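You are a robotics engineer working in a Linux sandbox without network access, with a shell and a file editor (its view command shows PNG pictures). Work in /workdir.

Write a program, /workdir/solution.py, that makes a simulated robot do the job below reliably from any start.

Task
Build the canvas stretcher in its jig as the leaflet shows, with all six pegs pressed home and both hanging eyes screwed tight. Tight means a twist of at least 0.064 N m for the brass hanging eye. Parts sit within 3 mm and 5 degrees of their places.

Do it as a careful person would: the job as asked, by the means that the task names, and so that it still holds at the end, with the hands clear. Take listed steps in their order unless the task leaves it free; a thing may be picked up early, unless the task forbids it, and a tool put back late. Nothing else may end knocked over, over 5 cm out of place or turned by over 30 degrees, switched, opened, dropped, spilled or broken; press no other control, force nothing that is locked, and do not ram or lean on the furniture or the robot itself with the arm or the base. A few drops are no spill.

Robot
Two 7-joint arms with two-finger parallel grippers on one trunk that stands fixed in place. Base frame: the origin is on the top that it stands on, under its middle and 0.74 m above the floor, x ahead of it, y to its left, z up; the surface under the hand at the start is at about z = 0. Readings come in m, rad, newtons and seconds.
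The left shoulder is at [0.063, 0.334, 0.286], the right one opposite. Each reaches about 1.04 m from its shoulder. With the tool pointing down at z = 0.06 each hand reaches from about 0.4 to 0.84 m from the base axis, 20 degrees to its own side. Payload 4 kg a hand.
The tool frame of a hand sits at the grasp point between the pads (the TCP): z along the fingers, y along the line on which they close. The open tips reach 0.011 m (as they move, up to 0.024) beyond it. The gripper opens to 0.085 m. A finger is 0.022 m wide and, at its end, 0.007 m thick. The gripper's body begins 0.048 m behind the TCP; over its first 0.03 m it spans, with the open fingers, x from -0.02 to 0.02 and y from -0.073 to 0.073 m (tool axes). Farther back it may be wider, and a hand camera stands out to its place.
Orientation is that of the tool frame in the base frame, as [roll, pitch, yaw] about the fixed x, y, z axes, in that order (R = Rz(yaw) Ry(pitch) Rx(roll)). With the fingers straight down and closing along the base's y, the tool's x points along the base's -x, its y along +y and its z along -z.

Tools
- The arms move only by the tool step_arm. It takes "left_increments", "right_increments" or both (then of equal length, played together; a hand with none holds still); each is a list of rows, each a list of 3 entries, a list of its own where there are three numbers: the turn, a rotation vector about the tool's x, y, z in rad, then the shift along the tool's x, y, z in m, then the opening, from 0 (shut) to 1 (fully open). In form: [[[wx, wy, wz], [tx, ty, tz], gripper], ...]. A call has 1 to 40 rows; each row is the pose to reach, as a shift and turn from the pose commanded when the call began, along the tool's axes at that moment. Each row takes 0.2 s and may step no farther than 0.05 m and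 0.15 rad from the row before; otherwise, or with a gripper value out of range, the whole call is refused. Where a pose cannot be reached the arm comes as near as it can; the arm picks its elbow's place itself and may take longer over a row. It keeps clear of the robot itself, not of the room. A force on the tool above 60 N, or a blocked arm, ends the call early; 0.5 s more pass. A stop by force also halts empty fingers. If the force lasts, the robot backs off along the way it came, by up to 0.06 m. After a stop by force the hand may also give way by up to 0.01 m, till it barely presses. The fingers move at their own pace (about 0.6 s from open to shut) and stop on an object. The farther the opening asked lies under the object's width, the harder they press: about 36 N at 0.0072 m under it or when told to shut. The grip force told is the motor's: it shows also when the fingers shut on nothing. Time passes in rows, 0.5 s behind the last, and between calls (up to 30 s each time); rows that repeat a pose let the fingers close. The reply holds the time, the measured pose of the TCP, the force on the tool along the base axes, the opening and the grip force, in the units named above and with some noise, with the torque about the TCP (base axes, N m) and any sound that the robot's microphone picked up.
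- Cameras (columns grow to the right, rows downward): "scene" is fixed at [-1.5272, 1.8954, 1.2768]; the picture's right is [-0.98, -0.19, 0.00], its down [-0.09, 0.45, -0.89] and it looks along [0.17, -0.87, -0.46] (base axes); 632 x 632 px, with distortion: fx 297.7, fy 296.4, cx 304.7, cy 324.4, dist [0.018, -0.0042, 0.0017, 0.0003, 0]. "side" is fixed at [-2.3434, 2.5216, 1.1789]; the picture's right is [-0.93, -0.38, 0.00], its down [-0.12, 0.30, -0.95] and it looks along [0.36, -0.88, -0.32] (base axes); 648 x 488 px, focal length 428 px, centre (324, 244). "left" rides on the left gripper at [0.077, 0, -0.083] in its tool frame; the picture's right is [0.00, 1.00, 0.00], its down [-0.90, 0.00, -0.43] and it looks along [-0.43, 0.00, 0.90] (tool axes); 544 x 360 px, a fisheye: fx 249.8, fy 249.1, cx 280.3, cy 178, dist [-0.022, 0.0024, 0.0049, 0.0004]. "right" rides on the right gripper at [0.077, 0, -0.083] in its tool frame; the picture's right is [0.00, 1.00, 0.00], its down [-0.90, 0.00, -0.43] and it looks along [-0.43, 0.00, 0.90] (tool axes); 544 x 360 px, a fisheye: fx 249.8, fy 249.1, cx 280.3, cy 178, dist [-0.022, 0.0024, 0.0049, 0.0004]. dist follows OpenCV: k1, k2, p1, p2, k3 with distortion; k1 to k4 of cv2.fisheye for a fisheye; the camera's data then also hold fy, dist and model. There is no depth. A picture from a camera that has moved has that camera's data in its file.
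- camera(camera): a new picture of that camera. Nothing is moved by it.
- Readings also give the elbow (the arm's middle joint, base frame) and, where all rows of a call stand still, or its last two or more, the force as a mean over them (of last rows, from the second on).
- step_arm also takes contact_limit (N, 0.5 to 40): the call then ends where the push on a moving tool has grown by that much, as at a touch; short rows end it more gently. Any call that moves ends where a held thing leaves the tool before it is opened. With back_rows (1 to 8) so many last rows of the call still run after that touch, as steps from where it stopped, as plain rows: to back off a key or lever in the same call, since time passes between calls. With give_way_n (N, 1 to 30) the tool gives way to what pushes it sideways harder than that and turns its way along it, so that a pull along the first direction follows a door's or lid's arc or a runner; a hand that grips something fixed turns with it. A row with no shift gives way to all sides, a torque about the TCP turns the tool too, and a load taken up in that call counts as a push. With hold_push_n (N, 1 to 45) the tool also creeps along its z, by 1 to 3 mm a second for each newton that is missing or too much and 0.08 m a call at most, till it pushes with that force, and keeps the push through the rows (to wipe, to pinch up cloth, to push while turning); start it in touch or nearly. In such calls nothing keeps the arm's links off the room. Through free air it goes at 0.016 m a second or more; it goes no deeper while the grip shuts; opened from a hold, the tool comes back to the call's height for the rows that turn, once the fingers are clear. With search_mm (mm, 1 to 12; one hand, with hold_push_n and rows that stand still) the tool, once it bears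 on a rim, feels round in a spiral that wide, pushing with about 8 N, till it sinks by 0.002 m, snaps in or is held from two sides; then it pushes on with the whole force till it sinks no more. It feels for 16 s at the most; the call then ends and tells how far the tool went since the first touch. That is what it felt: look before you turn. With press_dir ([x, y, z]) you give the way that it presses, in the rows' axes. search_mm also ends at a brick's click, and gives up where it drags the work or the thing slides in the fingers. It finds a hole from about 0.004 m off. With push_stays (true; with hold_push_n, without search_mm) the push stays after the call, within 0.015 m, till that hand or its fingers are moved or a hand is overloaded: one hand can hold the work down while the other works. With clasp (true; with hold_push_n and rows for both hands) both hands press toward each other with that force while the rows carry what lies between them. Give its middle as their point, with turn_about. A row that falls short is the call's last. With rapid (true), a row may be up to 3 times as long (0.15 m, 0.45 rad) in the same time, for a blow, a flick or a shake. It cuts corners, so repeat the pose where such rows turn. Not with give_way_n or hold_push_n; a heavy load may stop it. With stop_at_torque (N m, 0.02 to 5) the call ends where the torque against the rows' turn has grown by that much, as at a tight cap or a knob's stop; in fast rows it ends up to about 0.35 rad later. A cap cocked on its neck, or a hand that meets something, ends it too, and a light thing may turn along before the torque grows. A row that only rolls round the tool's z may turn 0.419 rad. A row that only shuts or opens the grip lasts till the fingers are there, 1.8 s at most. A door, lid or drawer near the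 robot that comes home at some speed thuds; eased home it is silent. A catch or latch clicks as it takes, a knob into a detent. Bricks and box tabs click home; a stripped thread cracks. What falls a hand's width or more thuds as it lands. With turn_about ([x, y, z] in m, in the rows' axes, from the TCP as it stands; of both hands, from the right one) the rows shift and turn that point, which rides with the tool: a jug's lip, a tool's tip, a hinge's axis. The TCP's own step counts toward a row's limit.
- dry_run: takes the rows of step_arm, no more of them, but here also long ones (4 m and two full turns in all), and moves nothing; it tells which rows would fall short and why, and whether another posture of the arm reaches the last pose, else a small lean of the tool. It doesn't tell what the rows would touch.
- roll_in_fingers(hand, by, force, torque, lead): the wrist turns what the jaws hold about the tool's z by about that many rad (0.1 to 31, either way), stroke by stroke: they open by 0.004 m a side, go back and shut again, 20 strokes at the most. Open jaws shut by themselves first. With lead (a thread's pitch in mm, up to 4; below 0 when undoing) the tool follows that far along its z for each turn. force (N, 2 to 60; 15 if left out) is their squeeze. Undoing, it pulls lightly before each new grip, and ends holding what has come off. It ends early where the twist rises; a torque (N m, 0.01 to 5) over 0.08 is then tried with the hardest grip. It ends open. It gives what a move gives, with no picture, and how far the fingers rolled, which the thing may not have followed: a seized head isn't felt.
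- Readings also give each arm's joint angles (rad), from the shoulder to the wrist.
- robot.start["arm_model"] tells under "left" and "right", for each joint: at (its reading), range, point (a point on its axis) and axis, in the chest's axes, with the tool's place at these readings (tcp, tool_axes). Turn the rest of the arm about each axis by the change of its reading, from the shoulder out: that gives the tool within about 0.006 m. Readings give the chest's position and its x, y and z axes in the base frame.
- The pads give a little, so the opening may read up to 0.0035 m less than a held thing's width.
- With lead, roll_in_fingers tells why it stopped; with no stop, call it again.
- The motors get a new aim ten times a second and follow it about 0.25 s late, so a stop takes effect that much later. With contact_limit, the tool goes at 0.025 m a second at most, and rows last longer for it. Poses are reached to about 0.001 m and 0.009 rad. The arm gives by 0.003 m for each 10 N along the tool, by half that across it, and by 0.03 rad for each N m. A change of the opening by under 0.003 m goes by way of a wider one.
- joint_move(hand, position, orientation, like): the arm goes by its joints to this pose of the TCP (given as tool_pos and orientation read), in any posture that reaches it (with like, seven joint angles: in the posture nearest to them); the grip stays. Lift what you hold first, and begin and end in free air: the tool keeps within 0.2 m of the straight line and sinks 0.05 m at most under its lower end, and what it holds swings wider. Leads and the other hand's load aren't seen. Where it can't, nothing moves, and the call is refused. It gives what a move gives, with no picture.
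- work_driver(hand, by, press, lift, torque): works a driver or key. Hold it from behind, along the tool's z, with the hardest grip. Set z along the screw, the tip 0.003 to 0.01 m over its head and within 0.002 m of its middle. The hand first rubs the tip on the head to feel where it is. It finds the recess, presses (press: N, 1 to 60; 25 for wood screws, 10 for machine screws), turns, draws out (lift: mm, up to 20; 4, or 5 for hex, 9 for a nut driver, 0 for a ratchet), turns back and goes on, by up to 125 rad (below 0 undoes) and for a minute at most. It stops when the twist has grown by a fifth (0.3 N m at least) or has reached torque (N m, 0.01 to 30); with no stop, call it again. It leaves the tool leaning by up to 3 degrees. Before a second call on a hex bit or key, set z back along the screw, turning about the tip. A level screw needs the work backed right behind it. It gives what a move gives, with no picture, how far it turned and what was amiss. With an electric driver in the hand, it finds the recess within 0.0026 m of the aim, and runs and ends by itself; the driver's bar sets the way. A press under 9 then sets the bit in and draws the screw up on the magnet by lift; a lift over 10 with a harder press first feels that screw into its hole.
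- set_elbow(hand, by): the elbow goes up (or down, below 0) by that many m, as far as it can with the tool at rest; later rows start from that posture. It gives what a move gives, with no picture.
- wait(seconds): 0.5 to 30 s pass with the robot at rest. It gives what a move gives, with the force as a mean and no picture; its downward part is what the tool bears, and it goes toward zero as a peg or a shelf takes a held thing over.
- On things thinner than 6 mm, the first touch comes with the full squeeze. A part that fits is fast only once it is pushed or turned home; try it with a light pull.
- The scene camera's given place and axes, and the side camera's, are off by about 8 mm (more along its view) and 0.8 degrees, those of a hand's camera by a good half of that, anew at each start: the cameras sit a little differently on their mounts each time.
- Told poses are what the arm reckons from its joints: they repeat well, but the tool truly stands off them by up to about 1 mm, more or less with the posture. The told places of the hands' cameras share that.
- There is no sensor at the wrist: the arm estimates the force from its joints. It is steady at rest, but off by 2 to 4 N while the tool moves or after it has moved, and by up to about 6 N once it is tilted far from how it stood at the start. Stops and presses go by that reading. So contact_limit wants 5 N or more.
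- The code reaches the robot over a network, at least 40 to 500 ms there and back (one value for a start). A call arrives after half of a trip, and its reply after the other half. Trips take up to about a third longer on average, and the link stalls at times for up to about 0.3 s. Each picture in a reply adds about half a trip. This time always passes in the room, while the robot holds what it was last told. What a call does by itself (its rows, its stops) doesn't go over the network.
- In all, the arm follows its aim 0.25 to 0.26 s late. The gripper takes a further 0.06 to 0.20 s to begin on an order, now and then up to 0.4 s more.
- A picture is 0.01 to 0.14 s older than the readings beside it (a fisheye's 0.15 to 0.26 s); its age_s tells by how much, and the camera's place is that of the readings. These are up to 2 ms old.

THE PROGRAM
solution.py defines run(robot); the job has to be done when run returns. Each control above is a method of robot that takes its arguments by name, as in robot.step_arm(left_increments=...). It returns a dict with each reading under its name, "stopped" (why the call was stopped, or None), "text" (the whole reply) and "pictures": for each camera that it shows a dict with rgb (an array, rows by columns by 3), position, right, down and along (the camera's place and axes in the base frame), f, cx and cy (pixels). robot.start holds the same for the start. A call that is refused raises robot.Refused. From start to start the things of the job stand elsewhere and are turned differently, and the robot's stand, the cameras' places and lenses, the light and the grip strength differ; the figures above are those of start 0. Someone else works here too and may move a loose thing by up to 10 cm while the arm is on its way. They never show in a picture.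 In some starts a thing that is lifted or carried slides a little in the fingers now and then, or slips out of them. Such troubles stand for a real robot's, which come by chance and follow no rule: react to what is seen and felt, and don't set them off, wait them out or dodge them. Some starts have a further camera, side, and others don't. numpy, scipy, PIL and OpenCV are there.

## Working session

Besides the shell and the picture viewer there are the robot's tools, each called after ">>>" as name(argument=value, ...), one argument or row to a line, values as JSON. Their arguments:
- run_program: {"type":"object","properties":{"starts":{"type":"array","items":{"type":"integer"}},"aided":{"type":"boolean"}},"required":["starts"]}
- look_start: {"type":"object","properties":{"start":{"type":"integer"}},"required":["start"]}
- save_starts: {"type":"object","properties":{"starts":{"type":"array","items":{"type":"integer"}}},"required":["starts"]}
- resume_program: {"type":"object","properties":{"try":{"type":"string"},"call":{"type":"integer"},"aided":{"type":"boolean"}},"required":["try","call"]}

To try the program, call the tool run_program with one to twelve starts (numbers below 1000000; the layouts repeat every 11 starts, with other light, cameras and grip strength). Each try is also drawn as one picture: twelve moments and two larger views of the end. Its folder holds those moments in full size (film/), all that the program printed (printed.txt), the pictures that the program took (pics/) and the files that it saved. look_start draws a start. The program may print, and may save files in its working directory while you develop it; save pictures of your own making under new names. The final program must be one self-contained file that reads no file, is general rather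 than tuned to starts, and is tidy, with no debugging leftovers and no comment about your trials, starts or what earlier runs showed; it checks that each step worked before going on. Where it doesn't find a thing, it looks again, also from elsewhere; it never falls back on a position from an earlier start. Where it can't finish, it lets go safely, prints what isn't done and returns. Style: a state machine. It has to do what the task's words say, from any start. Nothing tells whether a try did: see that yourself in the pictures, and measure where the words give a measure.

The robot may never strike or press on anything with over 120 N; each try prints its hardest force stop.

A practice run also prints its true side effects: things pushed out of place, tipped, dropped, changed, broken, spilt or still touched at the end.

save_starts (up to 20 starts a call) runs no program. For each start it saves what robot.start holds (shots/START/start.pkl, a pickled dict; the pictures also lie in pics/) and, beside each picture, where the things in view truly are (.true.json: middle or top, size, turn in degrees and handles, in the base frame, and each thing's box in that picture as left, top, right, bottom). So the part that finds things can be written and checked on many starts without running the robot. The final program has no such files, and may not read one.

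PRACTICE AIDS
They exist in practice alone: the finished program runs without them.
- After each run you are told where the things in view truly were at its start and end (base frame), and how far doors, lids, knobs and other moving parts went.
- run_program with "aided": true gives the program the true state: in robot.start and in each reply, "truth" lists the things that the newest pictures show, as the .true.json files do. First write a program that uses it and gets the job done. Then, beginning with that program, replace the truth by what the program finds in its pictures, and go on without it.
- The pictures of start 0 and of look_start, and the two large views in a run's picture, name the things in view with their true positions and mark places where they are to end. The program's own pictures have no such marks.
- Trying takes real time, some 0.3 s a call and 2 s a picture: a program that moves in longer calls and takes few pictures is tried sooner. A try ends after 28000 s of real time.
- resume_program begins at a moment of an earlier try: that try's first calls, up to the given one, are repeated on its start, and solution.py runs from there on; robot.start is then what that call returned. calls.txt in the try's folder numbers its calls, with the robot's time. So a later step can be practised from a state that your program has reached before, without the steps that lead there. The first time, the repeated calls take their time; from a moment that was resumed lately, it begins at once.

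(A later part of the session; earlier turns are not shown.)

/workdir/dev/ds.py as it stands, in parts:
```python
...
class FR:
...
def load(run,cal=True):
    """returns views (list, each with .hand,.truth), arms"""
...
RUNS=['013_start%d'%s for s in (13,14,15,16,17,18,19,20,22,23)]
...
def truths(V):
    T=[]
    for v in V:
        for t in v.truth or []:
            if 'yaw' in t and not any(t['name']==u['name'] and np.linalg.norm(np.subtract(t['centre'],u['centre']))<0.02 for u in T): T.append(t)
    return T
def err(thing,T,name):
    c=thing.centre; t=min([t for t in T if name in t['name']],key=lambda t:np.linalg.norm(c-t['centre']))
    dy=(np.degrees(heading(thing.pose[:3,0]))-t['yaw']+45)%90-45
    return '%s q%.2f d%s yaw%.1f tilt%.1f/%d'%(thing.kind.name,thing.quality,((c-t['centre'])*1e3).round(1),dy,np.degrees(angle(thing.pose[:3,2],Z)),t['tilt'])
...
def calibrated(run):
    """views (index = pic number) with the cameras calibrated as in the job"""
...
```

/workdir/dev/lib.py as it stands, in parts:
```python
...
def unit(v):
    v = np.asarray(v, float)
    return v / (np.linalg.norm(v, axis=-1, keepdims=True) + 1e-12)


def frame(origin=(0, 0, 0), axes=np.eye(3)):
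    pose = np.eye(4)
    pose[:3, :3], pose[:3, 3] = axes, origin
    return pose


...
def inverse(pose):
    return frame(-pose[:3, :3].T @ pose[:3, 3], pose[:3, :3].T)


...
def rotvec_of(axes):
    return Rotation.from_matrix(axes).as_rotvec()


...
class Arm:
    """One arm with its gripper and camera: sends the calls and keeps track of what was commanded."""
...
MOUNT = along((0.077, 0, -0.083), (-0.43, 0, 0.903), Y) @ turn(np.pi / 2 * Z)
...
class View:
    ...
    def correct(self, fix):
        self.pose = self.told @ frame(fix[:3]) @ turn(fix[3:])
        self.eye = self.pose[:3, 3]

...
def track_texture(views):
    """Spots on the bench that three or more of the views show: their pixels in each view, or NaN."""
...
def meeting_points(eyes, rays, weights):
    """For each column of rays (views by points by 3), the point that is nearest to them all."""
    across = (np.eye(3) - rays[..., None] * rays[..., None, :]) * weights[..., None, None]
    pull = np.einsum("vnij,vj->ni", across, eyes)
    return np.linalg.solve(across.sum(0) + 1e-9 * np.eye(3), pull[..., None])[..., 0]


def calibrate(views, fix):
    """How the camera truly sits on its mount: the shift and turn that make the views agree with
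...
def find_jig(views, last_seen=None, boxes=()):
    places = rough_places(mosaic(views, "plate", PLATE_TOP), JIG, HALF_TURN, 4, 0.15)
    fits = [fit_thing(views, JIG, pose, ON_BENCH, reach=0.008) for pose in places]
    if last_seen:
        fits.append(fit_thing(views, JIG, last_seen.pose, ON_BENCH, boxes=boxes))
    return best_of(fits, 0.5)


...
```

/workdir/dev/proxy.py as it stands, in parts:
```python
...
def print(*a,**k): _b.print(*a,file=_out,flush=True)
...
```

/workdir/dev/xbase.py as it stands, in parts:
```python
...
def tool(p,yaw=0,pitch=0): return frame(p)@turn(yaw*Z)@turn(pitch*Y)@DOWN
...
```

```bash
cd /workdir && cat dev/s9_job.py dev/probe.py dev/proxy.py dev/ds.py dev/build.py dev/show dev/py
```

```text
# ------------------------------------------------------------------------------------- the job

PATIENCE = 30           # setbacks after which the job is given up
PEG_TOP = FRAME_TOP - SHANK[PEG] + PEG.size[2]
PRESS_FORCE = 25
PITCH, THREAD_TURNS = 0.00165, 3
TWIST = 0.12            # N m, well above what counts as tight
ROUND_THE_RING = 0.034  # an opening in which an eye's ring can turn freely

# Where a tip is tried round the seen hole, in mm: along the camera's view, in which a single
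# picture tells least, and across it. There is a new look before each row.
PROBES = [[(0, 0), (1.5, 0), (-1.5, 0), (0, 1.3), (0, -1.3)],
          [(0, 0), (3, 0), (-3, 0), (1.5, 1.3), (1.5, -1.3), (-1.5, 1.3), (-1.5, -1.3)],
          [(0, 0), (4.5, 0), (-4.5, 0), (3, 1.3), (3, -1.3), (-3, 1.3), (-3, -1.3)]]


class Job:
    """The state machine. Each state is a method that returns the next state, or raises Trouble.

    survey -> choose -> (examine) -> plan -> pick -> lay_bar -> check_bar -> choose
                                                  -> insert -> press or screw -> choose
                                                  -> set_down -> choose
    Trouble leads to recover, and from there to set_down, survey or choose.
    """

    def __init__(self, robot):
        self.scene = Scene()
        self.hands = Hands(robot, self.scene)
        self.first_views = [self.hands.view_of(arm, robot.start) for arm in (self.hands.arm, self.hands.other)]
        self.thing = self.grasp = self.seat = None
        self.setbacks = 0
        self.outdated = True        # whether the bench has to be surveyed before the next step
        self.tried_spots, self.tried_grasps = [], []
        self.turned = dict.fromkeys(HOLES, 0.0)
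        self.chance = np.random.default_rng(0)

    def run(self):
        state = self.survey
        while state:
            try:
                state = state()
            except Trouble as trouble:
                print(f"{state.__name__}: {trouble}")
                self.note(trouble)
                state = self.recover if self.setbacks < PATIENCE else self.give_up

    def note(self, trouble):
        self.setbacks += 1
        self.outdated |= isinstance(trouble, Surprise)
        if self.thing:
            self.tried_spots.append(self.thing.centre)
        if self.grasp:
            self.tried_grasps.append(self.grasp.pose)

    def survey(self):
        """Looks over the whole bench with both hands; after a setback, from other places."""
        hands, views, self.first_views = self.hands, self.first_views, []
        self.thing = self.grasp = None
        stray = np.array([0.04, 0.04, 25, 8]) * (self.setbacks > 0)
        for arm in (hands.arm, hands.other):
            hands.use(arm)
            hands.survey(views, lambda: stray * self.chance.uniform(-1, 1, 4))
        self.scene.read(views)
        self.outdated = False
        return self.choose

    def choose(self):
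        """Takes the leaflet's next step, and the thing to do it with."""
        scene, self.thing, self.grasp = self.scene, None, None
        if self.outdated:
            return self.survey
        to_do = [seat for seat in SEATS if seat not in scene.done]
        if not to_do:
            return self.finish
        kind = to_do[0].kind
        for self.seat in to_do:
            if self.seat.kind is kind and self.seat in scene.filled:
                return self.press if kind is PEG else self.screw
        things = [thing for thing in scene.loose if thing.kind is kind]
        if not things and self.setbacks:
            things = [thing for thing in scene.hints if thing.kind is kind and not self.tries_at(thing)]
        if not things:
            raise Surprise(f"no {kind.name} is to be seen")
        self.thing = min(things, key=lambda thing: self.tries_at(thing) - thing.quality)
        return self.examine if kind in SHANK else self.plan

    def tries_at(self, thing):
        return sum(np.linalg.norm(spot - thing.centre) < 0.015 for spot in self.tried_spots)

    def examine(self):
        """Looks closely from two sides at how a small part lies."""
        scene, hands, part = self.scene, self.hands, self.thing
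        hands.use(hands.nearest(part.centre)[0])
        views = []
        for _ in range(2):
            views.append(hands.look(*close_views(part, scene.boxes(part), views)))
        scene.forget(part)
        scene.follow(views)
        seen = find_part(views, part.kind, part.centre, scene.boxes(), 0.02)
        if seen is None or seen.quality < SURE:
            raise Trouble(f"the {part.kind.name} is not where it was seen")
        self.thing = seen
        scene.loose.append(seen)
        return self.plan

    def plan(self):
        """Finds a grasp; a small part that cannot go in as it can be gripped is laid aside first."""
        hands, thing = self.hands, self.thing
        for arm in hands.nearest(thing.centre):
            hands.use(arm)
            for direct in (True, False) if thing.kind in SHANK else (True,):
                self.grasp = plan_grasp(self.scene, arm, hands.other, thing, direct, self.tried_grasps)
                if self.grasp:
                    self.seat = self.grasp.seat
                    return self.pick
        raise Trouble(f"no hand gets at the {thing.kind.name}")

    def pick(self):
        """Looks once more from above, grips and lifts."""
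        scene, hands, arm, grasp, kind = self.scene, self.hands, self.hands.arm, self.grasp, self.thing.kind
        arm.set_gap(grasp.gap)
        arm.travel(hands.planner(), grasp.posture, raised(grasp.pose, HOVER))
        seen = scene.seen_again(hands.snap(), grasp.thing, self.thing)
        grasp.thing, grasp.pose = seen, seen.pose @ inverse(grasp.held.pose)
        arm.go(raised(grasp.pose, 0.03))
        if arm.touch_down(grasp.pose, -0.005) < 0.007:
            arm.settle(raised(grasp.pose, 0.005), 0.0007, tries=2)
            arm.touch_down(grasp.pose, 0.001)
        if arm.pose[2, 3] > grasp.pose[2, 3] + 0.003:
            raise Surprise(f"something is in the way at the {kind.name}")
        arm.set_gap(0)
        if not hands.grips(grasp.width):
            arm.set_gap(grasp.gap)
            raise (Trouble if kind in SHANK else Surprise)(f"the fingers missed the {kind.name}")
        off = (inverse(arm.pose) @ grasp.pose)[:3, 3]
        hands.held = grasp.held.carried(frame(off * [1, 0, 1]))
        scene.forget(self.thing)
        if arm.rise(HOVER) or not hands.grips(grasp.width):
            raise Surprise(f"the {kind.name} did not come up")
        return self.set_down if self.seat is None else self.insert if kind in SHANK else self.lay_bar

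    def lay_bar(self):
        """Lowers the bar into its seat, and lets go once it has sunk all the way."""
        scene, hands, arm = self.scene, self.hands, self.hands.arm
        hands.carry(self.grasp.width, self.seat)
        for _ in range(3):
            view = hands.regard()
            scene.follow([view], hands.load.boxes)
            goal = min(seat_goals(scene, hands.held, self.seat)[0], key=lambda goal: swing_between(goal, arm.pose))
            arm.settle(raised(goal, 0.014))
            if arm.touch_down(goal, 0.003) > 0.003:
                arm.go(arm.aim, rest=2, hold_push_n=10, search_mm=3)
            if arm.pose[2, 3] < goal[2, 3] + 0.003 and hands.grips(self.grasp.width):
                hands.let_go(self.grasp.width + RELEASE)
                scene.filled[self.seat] = self.seat
                return self.check_bar
            arm.rise(goal[2, 3] + ABOVE_SEAT - arm.aim[2, 3])
        raise Trouble(f"the {self.seat.kind.name} does not sink into its seat")

    def check_bar(self):
        """Looks from the side, where a bar that rides up on something shows."""
        place = self.scene.place(self.seat)
        sides = heading(place.pose[:3, 1]) + np.array([0, np.pi])
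        view = self.hands.look(*views_about(place.centre, 0.26, sides, 30 * DEG))
        self.scene.follow([view])
        if not self.scene.bar_in([view], self.seat):
            raise Surprise(f"the {place.kind.name} does not lie in its seat")
        self.scene.done.add(self.seat)
        return self.choose

    def insert(self):
        """Stands the peg or eye in its hole, trying round the seen place until the tip sinks in."""
        scene, hands, arm, kind = self.scene, self.hands, self.hands.arm, self.seat.kind
        hands.carry(kind.width, self.seat)
        for probes in PROBES:
            view = hands.regard()
            mouth = scene.hole_in(view, self.seat, hands.load.boxes)
            goal = level(*mouth, heading(hands.load.pose[:3, 0])) @ inverse(hands.held.pose)
            ahead = unit((mouth - view.eye) * [1, 1, 0])
            for forth, aside in probes:
                spot = moved(goal, 0.001 * (forth * ahead + aside * np.cross(Z, ahead)))
                arm.settle(raised(spot, 0.003))
                height = arm.touch_down(spot, SET_IN[kind] + 0.002)
                if not hands.grips(kind.width):
                    raise Trouble(f"the {kind.name} has slipped in the fingers")
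                if height < -0.005:
                    scene.fill(self.seat, hands.let_go(kind.width + RELEASE))
                    self.turned[self.seat] = 0.0
                    return self.choose
                arm.rise(0.003 - min(height, 0))
                goal = raised(goal, max(height, 0))
            arm.rise(ABOVE_HOLE - 0.003)
        raise Trouble(f"the {kind.name} does not go into its hole")

    def hover_over_hole(self, gap, height, yaws):
        """Brings the upright hand above the hole, from where it can come down to this height."""
        x, y, _ = place = self.scene.place(self.seat).centre
        goals = np.array([level(x, y, height, yaw) @ DOWN for yaw in yaws])
        self.hands.use(self.hands.nearest(place)[self.tries_at(Thing(PEG, frame(place))) % 3 == 2])
        self.hands.arm.set_gap(gap)
        self.hands.reach(raised(goals, 0.04), ends=goals)

    def standing_part(self, views):
        part = self.scene.part_in(views, self.seat)
        if part is None:
            self.scene.empty(self.seat)
            raise Surprise(f"the {self.seat.kind.name} does not stand in its hole")
        return part

    def press(self):
        """Pushes the peg home with the shut finger tips."""
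        scene, hands = self.scene, self.hands
        self.hover_over_hole(0, PEG_TOP + tip_reach(0), FULL_TURN)
        arm, view = hands.arm, hands.snap()
        self.standing_part([view])
        x, y, _ = scene.hole_in(view, self.seat)
        goal = frame((x, y, PEG_TOP + tip_reach(0)), arm.aim[:3, :3])
        arm.go(raised(goal, 0.016))
        arm.touch_down(goal, 0.002)
        arm.go(arm.aim, rest=8, hold_push_n=PRESS_FORCE)
        proud = arm.pose[2, 3] - goal[2, 3]
        arm.rise(HOVER)
        if abs(proud) > 0.002:
            raise Trouble(f"the peg's head stands {1000 * proud:.0f} mm off its home")
        scene.filled[self.seat] = self.seat
        scene.done.add(self.seat)
        return self.choose

    def screw(self):
        """Turns the eye in by half turns, then in short strokes until the twist has risen."""
        goal = self.straddle_eye()
        arm, seat, stroke = self.hands.arm, self.seat, 0.0
        while self.turned[seat] < 2 * np.pi * (THREAD_TURNS + 3):
            free = 2 * np.pi * THREAD_TURNS - 1.0 - self.turned[seat]
            by = min(free, np.pi) if free > 0.5 else 0.5
            if stroke + by > np.pi + 0.7:
                arm.set_gap(ROUND_THE_RING)
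                arm.roll(-np.pi)
                stroke -= np.pi
                arm.settle(self.ring_grip(goal) @ turn(stroke * Z))
            before, grip = arm.pose, dict(torque=0.08) if free > 0.5 else dict(torque=TWIST, force=30)
            reply = arm.call("roll_in_fingers", hand=arm.name, by=by, lead=1000 * PITCH, **grip)
            arm.aim, arm.opening = arm.pose, arm.gap
            gained = by + rotvec_of((inverse(before @ turn(by * Z)) @ arm.pose)[:3, :3])[2]
            stroke, self.turned[seat] = stroke + gained, self.turned[seat] + max(gained, 0.2)
            if "twist at the wrist rose" in reply["text"] and grip["torque"] == TWIST:
                arm.set_gap(ROUND_THE_RING)
                arm.rise(HOVER)
                self.scene.filled[seat] = Thing(EYE, seat.pose)
                self.scene.done.add(seat)
                return self.choose
        self.turned[seat] = 0.0
        arm.set_gap(ROUND_THE_RING)
        raise Trouble("the eye turns without getting tight")

    def ring_grip(self, pose):
        """The pose at the height at which the pads cover the ring, as far in as the eye is now."""
        depth = min(SET_IN[EYE] + PITCH * self.turned[self.seat] / (2 * np.pi), SHANK[EYE])
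        return raised(pose, FRAME_TOP - depth + EYE.hold - 0.006 + tip_reach(0) - pose[2, 3])

    def straddle_eye(self):
        """Sets the open jaws round the ring, on the eye's axis, with the wrist wound back."""
        scene, hands = self.scene, self.hands
        yaw = heading(scene.filled[self.seat].carried(scene.jig.pose).pose[:3, 0])
        self.hover_over_hole(ROUND_THE_RING, self.ring_grip(DOWN)[2, 3], (yaw, yaw + np.pi))
        arm, views = hands.arm, [hands.snap()]
        wound_back = hands.arm.wrist_roll < 0
        arm.roll(np.pi if wound_back else -np.pi)
        views.append(hands.snap())
        if wound_back:
            arm.roll(-np.pi)
        eye = self.standing_part(views)
        mouth = np.mean([scene.hole_in(view, self.seat) for view in views], 0)
        goal = min((self.ring_grip(level(*mouth, heading(eye.pose[:3, 0]) + half) @ DOWN) for half in (0, np.pi)),
                   key=lambda goal: swing_between(goal, arm.pose))
        arm.go(raised(goal, 0.03))
        if arm.touch_down(goal, 0) > 0.003:
            raise Trouble("something is in the way at the eye")
        arm.settle(goal)
        return goal

    def set_down(self):
        """Lays a small part on a free spot, where it can be gripped better; puts a bar back."""
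        hands, arm, grasp = self.hands, self.hands.arm, self.grasp
        if hands.held.kind in SHANK:
            goal, gap = hands.carry(grasp.width, None), grasp.width + RELEASE
        else:
            goal, gap = grasp.thing.pose @ inverse(hands.held.pose), grasp.gap
            hands.reach(raised(goal, HOVER)[None], ends=goal[None])
        arm.touch_down(goal, 0.001)
        if arm.gap < 0.002:
            raise Surprise(f"the {hands.held.kind.name} has slipped out of the fingers")
        self.scene.loose.append(hands.let_go(gap))
        self.setbacks += 0.5
        return self.choose

    def recover(self):
        """Gets the hand clear, and empty."""
        hands = self.hands
        hands.get_clear()
        if hands.held and hands.arm.gap > 0.002:
            return self.set_down
        if hands.held:
            hands.held, self.outdated = None, True
        return self.choose

    def finish(self):
        self.hands.park()
        print("The stretcher is built: bars seated, six pegs pressed home, both eyes tight.")

    def give_up(self):
        """Sets down what the hand holds, gets clear and tells what is left to do."""
        hands = self.hands
        with contextlib.suppress(Trouble):
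            if hands.held:
                hands.arm.touch_down(raised(hands.arm.aim, tip_reach(0) - hands.arm.aim[2, 3]), 0)
                hands.let_go(hands.arm.gap + RELEASE)
            hands.get_clear()
            hands.park()
        left = [seat.kind.name for seat in SEATS if seat not in self.scene.done]
        print("Not done:", ", ".join(f"{left.count(name)} x {name}" for name in dict.fromkeys(left)) or "parking the arm")


def run(robot):
    Job(robot).run()
# ---- development instrumentation (not part of the final program)
_NAMES={'peg':'wooden peg','eye':'brass hanging eye','long bar':'long stretcher bar','short bar':'short stretcher bar','brace':'narrow cross brace','jig':'stretcher jig','peg board':'peg board'}
_T=[]; _JOB=[]
def _d(t):
    if t is None: return 'None'
    c=t.centre; s='%s q%.2f %s yaw%.1f tilt%.1f'%(t.kind.name,t.quality,(c*1e3).round(1),np.degrees(heading(t.pose[:3,0])),np.degrees(angle(t.pose[:3,2],Z)))
    U=[u for u in _T if u['name']==_NAMES[t.kind.name] and 'yaw' in u]
    if U:
        u=min(U,key=lambda u:np.linalg.norm(c-u['centre'])); s+=' | err %s true yaw %d tilt %d'%(((c-u['centre'])*1e3).round(1),u['yaw'],u['tilt'])
    return s
def _wrap(owner,name,after=None,before=None):
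    f=owner[name] if isinstance(owner,dict) else getattr(owner,name)
    def g(*a,**k):
        if before: before(*a,**k)
        r=f(*a,**k)
        if after: after(r,*a,**k)
        return r
    g.__name__=name
    if isinstance(owner,dict): owner[name]=g
    else: setattr(owner,name,g)
def _state(name):
    def b(self):
        _JOB[:]=[self]; print('==',name,'t',self.hands.arm.readings['time_s'],'call',self.hands.arm.robot._n,self.hands.arm.name,'seat',SEATS.index(self.seat) if self.seat else None)
    _wrap(Job,name,before=b)
for _n in 'survey examine plan pick lay_bar check_bar insert press screw set_down recover finish give_up'.split(): _state(_n)
_loud=[False]
def _fit(r,*a,**k):
    if _loud[0]: print('    fit',_d(r),'moved',((r.centre-Thing(r.kind,a[2]).centre)*1e3).round(1))
_wrap(globals(),'fit_thing',_fit); _wrap(globals(),'fit_part',_fit)
def _noisy(owner,name):
    f=getattr(owner,name)
    def g(*a,**k):
        old=_loud[0]; _loud[0]=not _quiet[0]
        if _loud[0]: print('   ',name)
        try: return f(*a,**k)
        finally: _loud[0]=old
    setattr(owner,name,g)
_quiet=[False]
for _o,_n in ((Scene,'follow'),(Scene,'hole_in'),(Scene,'seen_again'),(Scene,'bar_in'),(Scene,'part_in'),(Hands,'regard')): _noisy(_o,_n)
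_read=Scene.read
def _read2(self,views):
    _quiet[0]=True
    try: _read(self,views)
    finally: _quiet[0]=False
    _T[:]=[u for T in _ALL[-len(views):] for u in T]
    for t in [self.jig,self.board]+self.loose+self.hints: print('    seen',_d(t))
    print('    filled',[SEATS.index(s) for s in self.filled],'done',[SEATS.index(s) for s in self.done])
Scene.read=_read2
_ALL=[]
_wrap(Job,'examine',lambda r,self: print('    examined',_d(self.thing)))
def _g(r,self):
    g=self.grasp; hp=apply(g.held.pose,g.thing.kind.hold*Z)
    print('    grasp cost %.1f lean %d gap %d width %d pad %.1f,%.1f seat %s'%(g.cost,np.degrees(angle(g.pose[:3,2],-Z)),g.gap*1e3,g.width*1e3,hp[0]*1e3,(tip_reach(g.width)-hp[2])*1e3,g.seat and SEATS.index(g.seat)))
_wrap(Job,'plan',_g)
_wrap(Arm,'touch_down',lambda r,self,goal,beyond: print('    touch_down ends %.1f above, off %s'%(r*1e3,((self.pose-goal)[:2,3]*1e3).round(1))))
_wrap(Job,'note',before=lambda self,t: (_TROUBLES.append('%d:%s'%(self.hands.arm.robot._n,str(t)[:50])),print('!! TROUBLE',t)))
_TROUBLES=[]
# ---- development harness (not part of the final program)
import pickle as _pickle, time as _time, traceback as _tb, builtins as _b
_out=open('out.txt','w'); _t0=_time.time()
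def print(*a,**k): _b.print(*a,file=_out,flush=True)
class _Proxy:
    def __init__(s,r):
        s._r=r; s.start=r.start; s.Refused=r.Refused; s._log=[('start',{},dict(r.start))]; s._n=0; s._st=dict(r.start)
    def __getattr__(s,name):
        def f(**k):
            s._n+=1
            try: r=getattr(s._r,name)(**k)
            except s.Refused as e:
                print('  #%d'%s._n,name,'REFUSED',e); raise
            rr=dict(r)
            if name=='camera' and '_T' in globals(): _T[:]=r.get('truth') or []; _ALL.append(list(_T))
            if 'left_tool_pos' in r: s._st={a:b for a,b in r.items() if a not in('pictures','text','truth')}
            else: rr['state']=s._st
            s._log.append((name,k,rr))
            h=k.get('hand') or k.get('camera') or ('left' if 'left_increments' in k else 'right' if 'right_increments' in k else getattr(s,'_h','right'))
            s._h=h
            opts={a:round(b,3) if isinstance(b,float) else b for a,b in k.items() if a not in('hand','left_increments','right_increments','like','position','orientation')}
            if name=='wait': pass
            elif 'left_tool_pos' in r:
                print('  #%d'%s._n,name,h[0],opts or '','t',r['time_s'],r[h+'_tool_pos'],'F',r[h+'_ft_force'],'M',r[h+'_moment'],'gap',r[h+'_finger_gap'],r[h+'_grip_force'])
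            else: print('  #%d'%s._n,name,h[0],'pic %d'%(sum(n=='camera' for n,_,_ in s._log)-1) if name=='camera' else '')
            known=('time_s','left_','right_','chest','left joints allow','right joints allow','taken','every row')
            for l in r['text'].split('\n'):
                if not l.startswith(known): print('     >>',l[:230])
            return r
        return f
_run=run
def run(robot):
    p=_Proxy(robot)
    try: _run(p)
    except Exception:
        print(_tb.format_exc()); _b.print(_tb.format_exc()[-600:])
    finally:
        if '_JOB' in globals() and _JOB: _b.print('done %d/13 t=%d'%(len(_JOB[0].scene.done),p._st['time_s']),'; '.join(_TROUBLES)[:400])
        for n,k,r in p._log:
            if n=='start': r['pictures']={a:b for a,b in r['pictures'].items() if a in('left','right')}
        _pickle.dump(p._log,open('log.pkl','wb')); print('real time',round(_time.time()-_t0),'cpu',round(_time.process_time()))
import sys; sys.path.insert(0,'/workdir/dev')
import subprocess; subprocess.run(['python3','/workdir/dev/build.py','lib'])
from lib import *
import pickle,glob,time,os
class FR:
    def __init__(s,start): s.start=start
def blockers_of(arms,h):
    o=arms['left' if h=='right' else 'right']; return np.r_[arms[h].chain.column,o.chain.body(o.posture)]
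def load(run,cal=True):
    """returns views (list, each with .hand,.truth), arms"""
    L=pickle.load(open(f'/workdir/runs/{run}/log.pkl','rb')); st=L[0][2]; rd=dict(st)
    arms={h:Arm(FR(st),h,rd) for h in('left','right')}; V=[]
    cache=f'/tmp/fix_{run}.pkl'
    if cal and os.path.exists(cache):
        for h,f in pickle.load(open(cache,'rb')).items(): arms[h].camera_fix=f
    for n,k,r in L:
        if n=='camera': rd.update(r['state'])
        if n in('start','camera'):
            for h in('left','right'):
                if h in r['pictures']:
                    v=View(r['pictures'][h],arms[h],blockers_of(arms,h)); v.hand=h; v.truth=r.get('truth'); v.start=n=='start'; V.append(v)
    return V,arms
RUNS=['013_start%d'%s for s in (13,14,15,16,17,18,19,20,22,23)]
def tile(ims,cols,path='/tmp/m.png',scale=1):
    ims=[np.uint8(np.clip(i*255,0,255)) if i.dtype!=np.uint8 else i for i in ims]
    ims=[np.dstack([i]*3) if i.ndim==2 else i for i in ims]
    if scale!=1: ims=[cv2.resize(i,None,fx=scale,fy=scale,interpolation=cv2.INTER_AREA if scale<1 else cv2.INTER_NEAREST) for i in ims]
    h=max(i.shape[0] for i in ims)+2; w=max(i.shape[1] for i in ims)+2
    W=np.zeros((h*((len(ims)+cols-1)//cols),w*cols,3),np.uint8)
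    for k,i in enumerate(ims): W[k//cols*h:k//cols*h+i.shape[0],k%cols*w:k%cols*w+i.shape[1]]=i
    cv2.imwrite(path,W[...,::-1])
def truths(V):
    T=[]
    for v in V:
        for t in v.truth or []:
            if 'yaw' in t and not any(t['name']==u['name'] and np.linalg.norm(np.subtract(t['centre'],u['centre']))<0.02 for u in T): T.append(t)
    return T
def err(thing,T,name):
    c=thing.centre; t=min([t for t in T if name in t['name']],key=lambda t:np.linalg.norm(c-t['centre']))
    dy=(np.degrees(heading(thing.pose[:3,0]))-t['yaw']+45)%90-45
    return '%s q%.2f d%s yaw%.1f tilt%.1f/%d'%(thing.kind.name,thing.quality,((c-t['centre'])*1e3).round(1),dy,np.degrees(angle(thing.pose[:3,2],Z)),t['tilt'])
def draw(v,things,scale=1):
    im=cv2.resize(v.rgb,None,fx=scale,fy=scale,interpolation=cv2.INTER_CUBIC)
    for t in things:
        P=t.kind.outline[:,:3] if t.kind.outline is not None else t.kind.balls[:,:3]
        for u in (v.project(apply(t.pose,P))+0.5)*scale-0.5: cv2.circle(im,np.int32(u*16),8,(255,0,255) if t.kind.outline is not None else (0,0,255),-1,shift=4)
    return im
KINDS={k.name:k for k in (LONG_BAR,SHORT_BAR,BRACE,PEG,EYE)}
def scene_of(run):
    d=pickle.load(open(f'/tmp/sc_{run}.pkl','rb')); sc=Scene(); sc.leaflet=d['leaflet']; sc.jig=Thing(JIG,d['jig']); sc.board=Thing(PEG_BOARD,d['board'])
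    sc.loose=[Thing(KINDS[n],p,q) for n,p,q in d['loose']]; return sc
def arms_of(run):
    st=pickle.load(open(f'/workdir/runs/{run}/log.pkl','rb'))[0][2]; rd=dict(st); return {h:Arm(FR(st),h,rd) for h in('left','right')}
def pics(run):
    """raw pictures in order with truth"""
    L=pickle.load(open(f'/workdir/runs/{run}/log.pkl','rb'))
    return [list(r['pictures'].values())[0]['rgb'] for n,k,r in L if n=='camera']
def calibrated(run):
    """views (index = pic number) with the cameras calibrated as in the job"""
    cache=f'/tmp/fix_{run}.pkl'
    if not os.path.exists(cache):
        V,arms=load(run); F={}
        for h,n in (('left',7),('right',8)): F[h]=calibrate([v for v in V if v.hand==h][:n],np.zeros(6))
        pickle.dump(F,open(cache,'wb'))
    V,arms=load(run); return V[2:],arms
#!/usr/bin/env python3
"""build.py [final | experiment.py]"""
import sys,glob
src=''.join(open(f).read() for f in sorted(glob.glob('/workdir/dev/s[0-9]_*.py')))
open('/workdir/dev/lib.py','w').write(src)
if len(sys.argv)>1 and sys.argv[1]=='lib': sys.exit()
if len(sys.argv)>1 and sys.argv[1]=='final': src=src.rstrip()+'\n'
else:
    for f in sys.argv[1:]: src+='\n'+open(f).read()
    src+='\n'+open('/workdir/dev/proxy.py').read()
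compile(src,'solution.py','exec')
open('/workdir/solution.py','w').write(src)
#!/bin/bash
# show RUN [from_line_regex] : compact log
sed -e 's/ M \[[^]]*\]//' -e "s/{'contact_limit': 6}/CL/" runs/$1/out.txt | cut -c1-200
#!/bin/bash
export OMP_NUM_THREADS=1 OPENBLAS_NUM_THREADS=1; rm -f /tmp/m.png; PYTHONPATH=/workdir/dev:$PYTHONPATH exec python3 "$@"
```

```bash
cd /workdir && cat > /tmp/u1.py <<'E'
from ds import *
np.set_printoptions(suppress=True,precision=2,linewidth=200)
V,arms=calibrated('015_start22')
for h in('left','right'):
    print(h,arms[h].camera_fix*1e3)
    for i,v in enumerate(V):
        if v.hand==h:
            r=inverse(v.tool)@v.told; d=inverse(MOUNT)@r
            print(i,(v.tool[:3,3]*1e3).round(0),r[:3,3]*1e3,rotvec_of(d[:3,:3])*1e3, 'base',(v.told[:3,3]-(v.tool@MOUNT)[:3,3])*1e3, rotvec_of(v.told[:3,:3]@(v.tool@MOUNT)[:3,:3].T)*1e3)
L=pickle.load(open('/workdir/runs/015_start22/log.pkl','rb'))
for n,k,r in L:
    if n=='camera':
        print({a:b for a,b in r.items() if a not in('pictures','state','truth')}); print({a:b for a,b in list(r['pictures'].values())[0].items() if a!='rgb'}); break
E
dev/py /tmp/u1.py
```

```text
left [ 1.12 -3.74  4.33 -3.98  3.61 -1.56]
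0 [296. -60. 192.] [ 77.86   0.72 -83.97] [0.01 1.28 0.47] base [-0.76  0.72  1.05] [1.37 0.   0.  ]
1 [433. 250. 194.] [ 78.05   0.87 -83.76] [-0.18  1.83  0.51] base [-0.89  0.87  0.93] [ 1.9  -0.18 -0.02]
2 [391. 409. 188.] [ 77.99  -0.71 -84.06] [ 1.84  0.51 -1.19] base [-0.86  0.85  1.06] [1.81 0.35 1.29]
3 [240. 280. 195.] [ 77.27  -1.23 -84.03] [ 1.86 -0.52  0.35] base [-1.07  0.6   1.06] [ 1.84 -0.54 -0.44]
4 [282.  28. 177.] [ 78.51  -0.58 -82.98] [ 1.09  1.29 -0.39] base [-1.08  0.73  0.97] [ 1.62 -0.63  0.03]
5 [329. 237. 192.] [ 77.41   0.78 -84.03] [-1.09  2.6  -0.79] base [-0.33  0.71  1.11] [2.79 0.35 0.79]
13 [326. 301.  84.] [ 77.86   0.82 -83.75] [-0.33  1.88  0.68] base [-0.88  0.79  0.76] [ 2.   -0.28  0.2 ]
14 [205. -33.  80.] [ 75.96   0.8  -84.  ] [-1.9   0.9  -1.19] base [-0.8   1.03  1.01] [1.91 0.3  1.46]
15 [251. -59. 175.] [ 76.05  -0.85 -83.85] [-0.58 -1.13 -2.64] base [-0.89  0.85  0.92] [2.3  0.59 1.71]
16 [522. 394.  80.] [ 77.69   0.71 -83.81] [ 0.23  1.99 -0.01] base [-0.57  0.79  0.82] [ 1.8  -0.08  0.87]
17 [400. -87.  82.] [ 77.76  -0.86 -83.64] [ 0.87  0.6  -0.98] base [-0.86  0.77  0.65] [ 0.87 -0.13  1.14]
18 [447. -60. 175.] [ 75.96  -1.   -83.64] [-1.3  -0.04 -1.72] base [-0.99  1.    0.72] [0.9  1.3  1.47]
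25 [329. 173.  85.] [ 76.03  -0.79 -84.  ] [ 0.09 -2.01 -1.17] base [-0.99  0.77  1.  ] [ 2.32 -0.04  0.19]
26 [331. -59.  81.] [ 75.77  -0.55 -83.85] [-0.39 -1.52 -1.26] base [-1.23  0.55  0.85] [1.91 0.39 0.49]
27 [ 302. -106.  175.] [ 76.05   0.94 -83.78] [-2.19  0.09 -1.01] base [-0.93  0.89  0.85] [ 2.18 -0.44  0.92]
right [-6.94 -0.01 -8.36  1.25  0.19 12.54]
6 [ 400. -480.  188.] [ 76.08  -0.65 -83.27] [ 0.21  1.79 -0.26] base [ 0.92 -0.65  0.26] [1.51 0.2  0.99]
7 [ 530. -450.  188.] [ 76.15  -0.92 -83.02] [-1.23  1.63 -0.17] base [ 0.85 -0.92  0.01] [ 1.4  -1.23  0.84]
8 [ 504. -286.  194.] [ 76.32  -1.03 -83.38] [-1.39  2.82  0.65] base [ 1.05 -0.71  0.25] [ 3.19 -0.33  0.1 ]
9 [ 318. -132.  192.] [ 77.2   -0.76 -83.28] [-1.71  0.9   0.35] base [ 0.66 -0.42  0.3 ] [ 1.94  0.33 -0.03]
10 [ 233. -358.  183.] [ 78.02  -0.44 -83.05] [-2.51 -0.1   0.46] base [ 0.89 -0.66 -0.03] [ 2.1   1.38 -0.44]
11 [ 211. -408.  176.] [ 76.97  -1.12 -82.85] [-3.16  0.25 -1.24] base [ 0.93 -0.63 -0.14] [ 3.02 -1.1   1.13]
12 [ 358. -482.  188.] [ 76.08   0.27 -83.79] [ 0.92  1.18 -0.64] base [ 1.09 -0.56  0.21] [ 1.53 -0.09  0.53]
19 [ 331. -350.   84.] [ 75.97  -0.45 -82.95] [-0.75  2.03  0.28] base [ 1.03 -0.45 -0.05] [ 1.95 -0.74  0.61]
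20 [275.  77.  80.] [ 77.54   0.66 -83.19] [-0.6  -0.79 -1.98] base [ 0.53 -0.66  0.19] [1.56 0.6  1.46]
21 [301.  30. 175.] [ 77.63  -1.33 -83.21] [-1.84  0.81 -0.62] base [ 1.33 -0.65  0.17] [1.84 0.39 0.95]
22 [ 331. -288.   84.] [ 76.25  -0.41 -83.13] [-0.56  1.59  0.45] base [ 0.75 -0.41  0.13] [ 1.62 -0.57  0.28]
23 [ 331. -197.   81.] [ 75.85  -0.61 -83.23] [-0.96  1.42  0.74] base [ 1.15 -0.61  0.23] [ 1.6  -0.97 -0.05]
24 [ 304. -243.  174.] [ 77.39  -0.91 -83.16] [-3.3   1.   -0.87] base [ 0.9  -0.41  0.12] [3.31 0.39 1.24]
28 [ 476. -484.   97.] [ 76.54  -1.05 -83.32] [-0.57  2.35  0.16] base [ 0.92 -0.68  0.32] [2.18 0.59 0.86]
29 [ 496. -492.   95.] [ 78.07   0.12 -83.38] [-2.4  -2.06 -1.78] base [ 0.91 -0.66  0.21] [3.54 0.72 0.28]
30 [ 467. -484.   78.] [ 76.07  -0.97 -83.23] [0.57 2.25 0.97] base [ 0.95 -0.85  0.47] [2.24 0.88 0.72]
31 [ 208. -212.   83.] [ 76.96   0.56 -84.08] [ 2.44 -0.03 -0.77] base [ 0.88 -0.81  0.23] [2.49 0.27 0.51]
{'stopped': None, 'text': 'taken', 'taken': ''}
{'position': array([ 0.23, -0.06,  0.28]), 'right': array([ 0.,  1., -0.]), 'down': array([ 0.94, -0.  ,  0.35]), 'along': array([ 0.35, -0.  , -0.94]), 'f': 249.8, 'cx': 280.3, 'cy': 178.0, 'fy': 249.1, 'dist': array([-0.02,  0.  ,  0.  ,  0.  ]), 'model': 'fisheye', 'age_s': 0.167}
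```

```bash
cd /workdir && cat > /tmp/u2.py <<'E'
from ds import *
import lib
np.set_printoptions(suppress=True,precision=2,linewidth=200)
def resid(views,fix):
    for v in views: v.correct(fix)
    tracks=track_texture(views); seen=np.isfinite(tracks[...,0])*1.0
    rays=np.array([v.rays(np.nan_to_num(p)) for v,p in zip(views,tracks)]); eyes=np.array([v.eye for v in views]); w=seen
    for _ in range(4):
        P=meeting_points(eyes,rays,w); e=np.linalg.norm((unit(P-eyes[:,None])-rays)*250,axis=-1); w=seen/(1+e**2/.25)**2
    return np.median(e[seen>0])
for run in RUNS[:6]+['015_start22']:
    V,arms=load(run,cal=False); T=truths(V)
    for mode in('told','rigid'):
        out=[]
        for h in('left','right'):
            W=[v for v in V if v.hand==h][:7 if h=='left' else 8]
            for v in W:
                if mode=='rigid': v.told=v.tool@MOUNT
                v.correct(np.zeros(6))
            fix=calibrate(W,np.zeros(6)); 
            j=find_jig(W)
            out.append('%s res %.3f fix %s %s'%(h[0],resid(W,fix),(fix*1e3).round(1),err(j,T,'jig') if j else None))
        print(run,mode); print('   '+'\n   '.join(out))
E
dev/py /tmp/u2.py
```

```text
013_start13 told
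   l res 0.148 fix [-0.7  1.5  5.   1.4 -3.6  9.2] jig q0.98 d[ 1.  -0.7 -3.7] yaw-0.1 tilt0.0/0
   r res 0.172 fix [-0.1 -0.1  1.6 -4.1 -3.3 -1.6] jig q1.00 d[-1.3  0.1 -4.2] yaw-0.0 tilt0.1/0
013_start13 rigid
   l res 0.140 fix [-0.5  2.   5.2  1.5 -4.   7.7] jig q1.00 d[ 0.2  0.3 -4.2] yaw-0.0 tilt0.1/0
   r res 0.149 fix [ 0.5 -0.3  1.6 -5.4 -4.8 -2. ] jig q0.99 d[-0.3  0.3 -4.3] yaw0.0 tilt0.1/0
013_start14 told
   l res 0.181 fix [-1.2  2.2  3.5 -0.2  0.3  3.4] jig q0.98 d[ 0.7 -0.5 -3.4] yaw-0.1 tilt0.0/0
   r res 0.187 fix [-1.3 -4.6  2.1 -5.1  1.3 -7.4] jig q0.97 d[ 0.6 -1.6 -3.8] yaw-0.1 tilt0.1/0
013_start14 rigid
   l res 0.175 fix [-0.4  2.1  3.1 -2.4 -1.6  1.8] jig q0.99 d[ 0.3 -0.5 -3.6] yaw-0.0 tilt0.1/0
   r res 0.166 fix [-1.3 -4.7  2.2 -6.7  1.  -8. ] jig q0.98 d[ 1.  -0.3 -3.7] yaw-0.1 tilt0.1/0
013_start15 told
   l res 0.151 fix [ 3.3  4.4  4.1  2.6  9.  11.3] jig q0.99 d[-0.5  0.2 -3.9] yaw-0.0 tilt0.0/0
   r res 0.191 fix [ 1.5 -6.   3.8  4.8  3.2 -4.7] jig q0.98 d[ 1.1 -0.4 -4. ] yaw0.1 tilt0.1/0
013_start15 rigid
   l res 0.138 fix [2.9 4.6 3.9 2.4 9.8 9.6] jig q1.00 d[ 0.3 -0.4 -4.3] yaw-0.0 tilt0.0/0
   r res 0.195 fix [ 2.1 -5.8  3.9  3.7  1.7 -5.3] jig q0.98 d[ 0.2  0.5 -4.1] yaw-0.0 tilt0.1/0
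013_start16 told
   l res 0.145 fix [-1.8 -0.  -3.6 -0.6 -2.4  1.7] jig q0.99 d[-1.1  1.2 -3.3] yaw-0.0 tilt0.1/0
   r res 0.180 fix [ -1.3  -1.7  10.7 -10.8  -4.5   4.1] jig q0.96 d[ 0.9 -0.3 -4. ] yaw-0.1 tilt0.1/0
013_start16 rigid
   l res 0.166 fix [-2.8  0.3 -3.5 -0.7  1.   0.8] jig q0.99 d[ 0.   0.2 -4. ] yaw0.0 tilt0.0/0
   r res 0.172 fix [ -1.5  -1.7  10.7 -12.9  -3.7   2.1] jig q0.98 d[ 0.2  0.4 -4.3] yaw0.0 tilt0.1/0
013_start17 told
   l res 0.214 fix [-2.9 -1.8 -3.7 -0.1 -6.4  4.6] jig q0.97 d[-2.5 -0.  -4. ] yaw-0.2 tilt0.1/0
   r res 0.148 fix [ 1.9 -1.4 -5.7 -0.9  1.4  6.4] jig q1.00 d[ 1.  -0.4 -4.2] yaw-0.0 tilt0.1/0
013_start17 rigid
   l res 0.229 fix [-3.5 -1.3 -3.7  0.2 -4.2  4.2] jig q0.98 d[-1.1 -0.9 -4.4] yaw-0.2 tilt0.0/0
   r res 0.153 fix [ 1.7 -1.1 -6.  -0.7  2.   5.5] jig q1.00 d[ 0.1 -0.  -4. ] yaw-0.0 tilt0.1/0
013_start18 told
   l res 0.264 fix [-2.7 -2.2  6.9 -5.9  2.8  0.7] jig q0.91 d[ 0.2 -4.  -3.4] yaw-0.1 tilt0.0/0
   r res 0.212 fix [ 1.3 -0.8 -7.4  2.3  7.2  1. ] jig q0.99 d[ 0.4  1.1 -3.7] yaw-0.1 tilt0.1/0
013_start18 rigid
   l res 0.205 fix [-1.4 -2.4  6.9 -6.9 -0.7  1.5] jig q0.95 d[-0.4 -2.1 -3.6] yaw-0.1 tilt0.0/0
   r res 0.193 fix [ 1.8 -1.4 -7.7 -0.2  6.5  1.5] jig q0.99 d[-0.2  0.5 -3.6] yaw-0.0 tilt0.1/0
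015_start22 told
   l res 0.169 fix [ 1.1 -3.7  4.3 -4.   3.6 -1.6] jig q1.00 d[-1.   0.6 -4. ] yaw-0.1 tilt0.0/0
   r res 0.154 fix [-6.9 -0.  -8.4  1.2  0.2 12.5] jig q0.83 d[ 1.2 -0.  -4.2] yaw-0.1 tilt0.1/0
015_start22 rigid
   l res 0.167 fix [ 0.7 -3.1  3.7 -2.9  4.8 -1.6] jig q1.00 d[-0.2 -0.8 -4. ] yaw-0.1 tilt0.1/0
   r res 0.166 fix [-7.3 -0.3 -8.8 -0.6  1.7 12.2] jig q0.83 d[ 0.3 -0.  -4.1] yaw-0.1 tilt0.1/0
```

```bash
cd /workdir && cat > /tmp/u3.py <<'E'
from ds import *
np.set_printoptions(suppress=True,precision=2,linewidth=200)
for run in RUNS:
    L=pickle.load(open(f'/workdir/runs/{run}/log.pkl','rb')); st=L[0][2]; rd=dict(st)
    for h in('left','right'):
        a=Arm(FR(st),h,rd); p=st['pictures'][h]
        told=frame(p['position'],np.array([p[k] for k in('right','down','along')]).T)
        d=inverse(MOUNT)@inverse(a.pose)@told
        print(run,h,d[:3,3]*1e3,rotvec_of(d[:3,:3])*1e3,p['f'],p['cx'],p['cy'],p['rgb'].shape)
E
dev/py /tmp/u3.py
```

```text
013_start13 left [-0.37  1.65 -0.21] [-0.4  -0.39 -1.33] 249.8 280.3 178.0 (360, 544, 3)
013_start13 right [ 0.26 -0.86 -0.3 ] [-0.18 -1.73 -0.08] 249.8 280.3 178.0 (360, 544, 3)
013_start14 left [ 0.83  0.76 -0.19] [-1.61 -2.29 -2.28] 249.8 280.3 178.0 (360, 544, 3)
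013_start14 right [-0.72 -0.1  -0.55] [-0.59 -2.35 -1.54] 249.8 280.3 178.0 (360, 544, 3)
013_start15 left [ 0.49 -0.15 -0.85] [-0.18  0.01 -0.78] 249.8 280.3 178.0 (360, 544, 3)
013_start15 right [-0.79  1.3   0.29] [-1.52 -0.39 -1.72] 249.8 280.3 178.0 (360, 544, 3)
013_start16 left [ 0.6  -0.25 -1.34] [-0.18  2.36 -1.62] 249.8 280.3 178.0 (360, 544, 3)
013_start16 right [-0.86  1.08  0.29] [-0.18  1.39 -0.58] 249.8 280.3 178.0 (360, 544, 3)
013_start17 left [ 0.72 -0.52 -1.24] [-0.09  1.96 -1.32] 249.8 280.3 178.0 (360, 544, 3)
013_start17 right [-0.61  1.39  0.11] [ 0.72  1.5  -2.35] 249.8 280.3 178.0 (360, 544, 3)
013_start18 left [-1.24  0.57 -0.56] [-1.67 -2.25 -0.31] 249.8 280.3 178.0 (360, 544, 3)
013_start18 right [ 0.99  0.22 -0.23] [-1.47 -1.59  0.78] 249.8 280.3 178.0 (360, 544, 3)
013_start19 left [-0.82  0.43 -0.68] [-0.85  0.19  1.7 ] 249.8 280.3 178.0 (360, 544, 3)
013_start19 right [ 0.79  0.13 -0.27] [-0.53  0.91  0.51] 249.8 280.3 178.0 (360, 544, 3)
013_start20 left [ 0.44 -0.57 -1.6 ] [-1.29  1.08  1.6 ] 249.8 280.3 178.0 (360, 544, 3)
013_start20 right [-0.27  1.08  0.52] [-2.01  0.66  0.52] 249.8 280.3 178.0 (360, 544, 3)
013_start22 left [ 0.77 -0.35 -1.23] [-0.06  2.19 -0.85] 249.8 280.3 178.0 (360, 544, 3)
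013_start22 right [-0.69  1.08  0.07] [-0.44  1.84 -0.42] 249.8 280.3 178.0 (360, 544, 3)
013_start23 left [ 1.17  1.15 -0.62] [ 0.84  1.84 -0.07] 249.8 280.3 178.0 (360, 544, 3)
013_start23 right [-1.38 -0.1  -0.33] [0.3  0.71 0.61] 249.8 280.3 178.0 (360, 544, 3)
```

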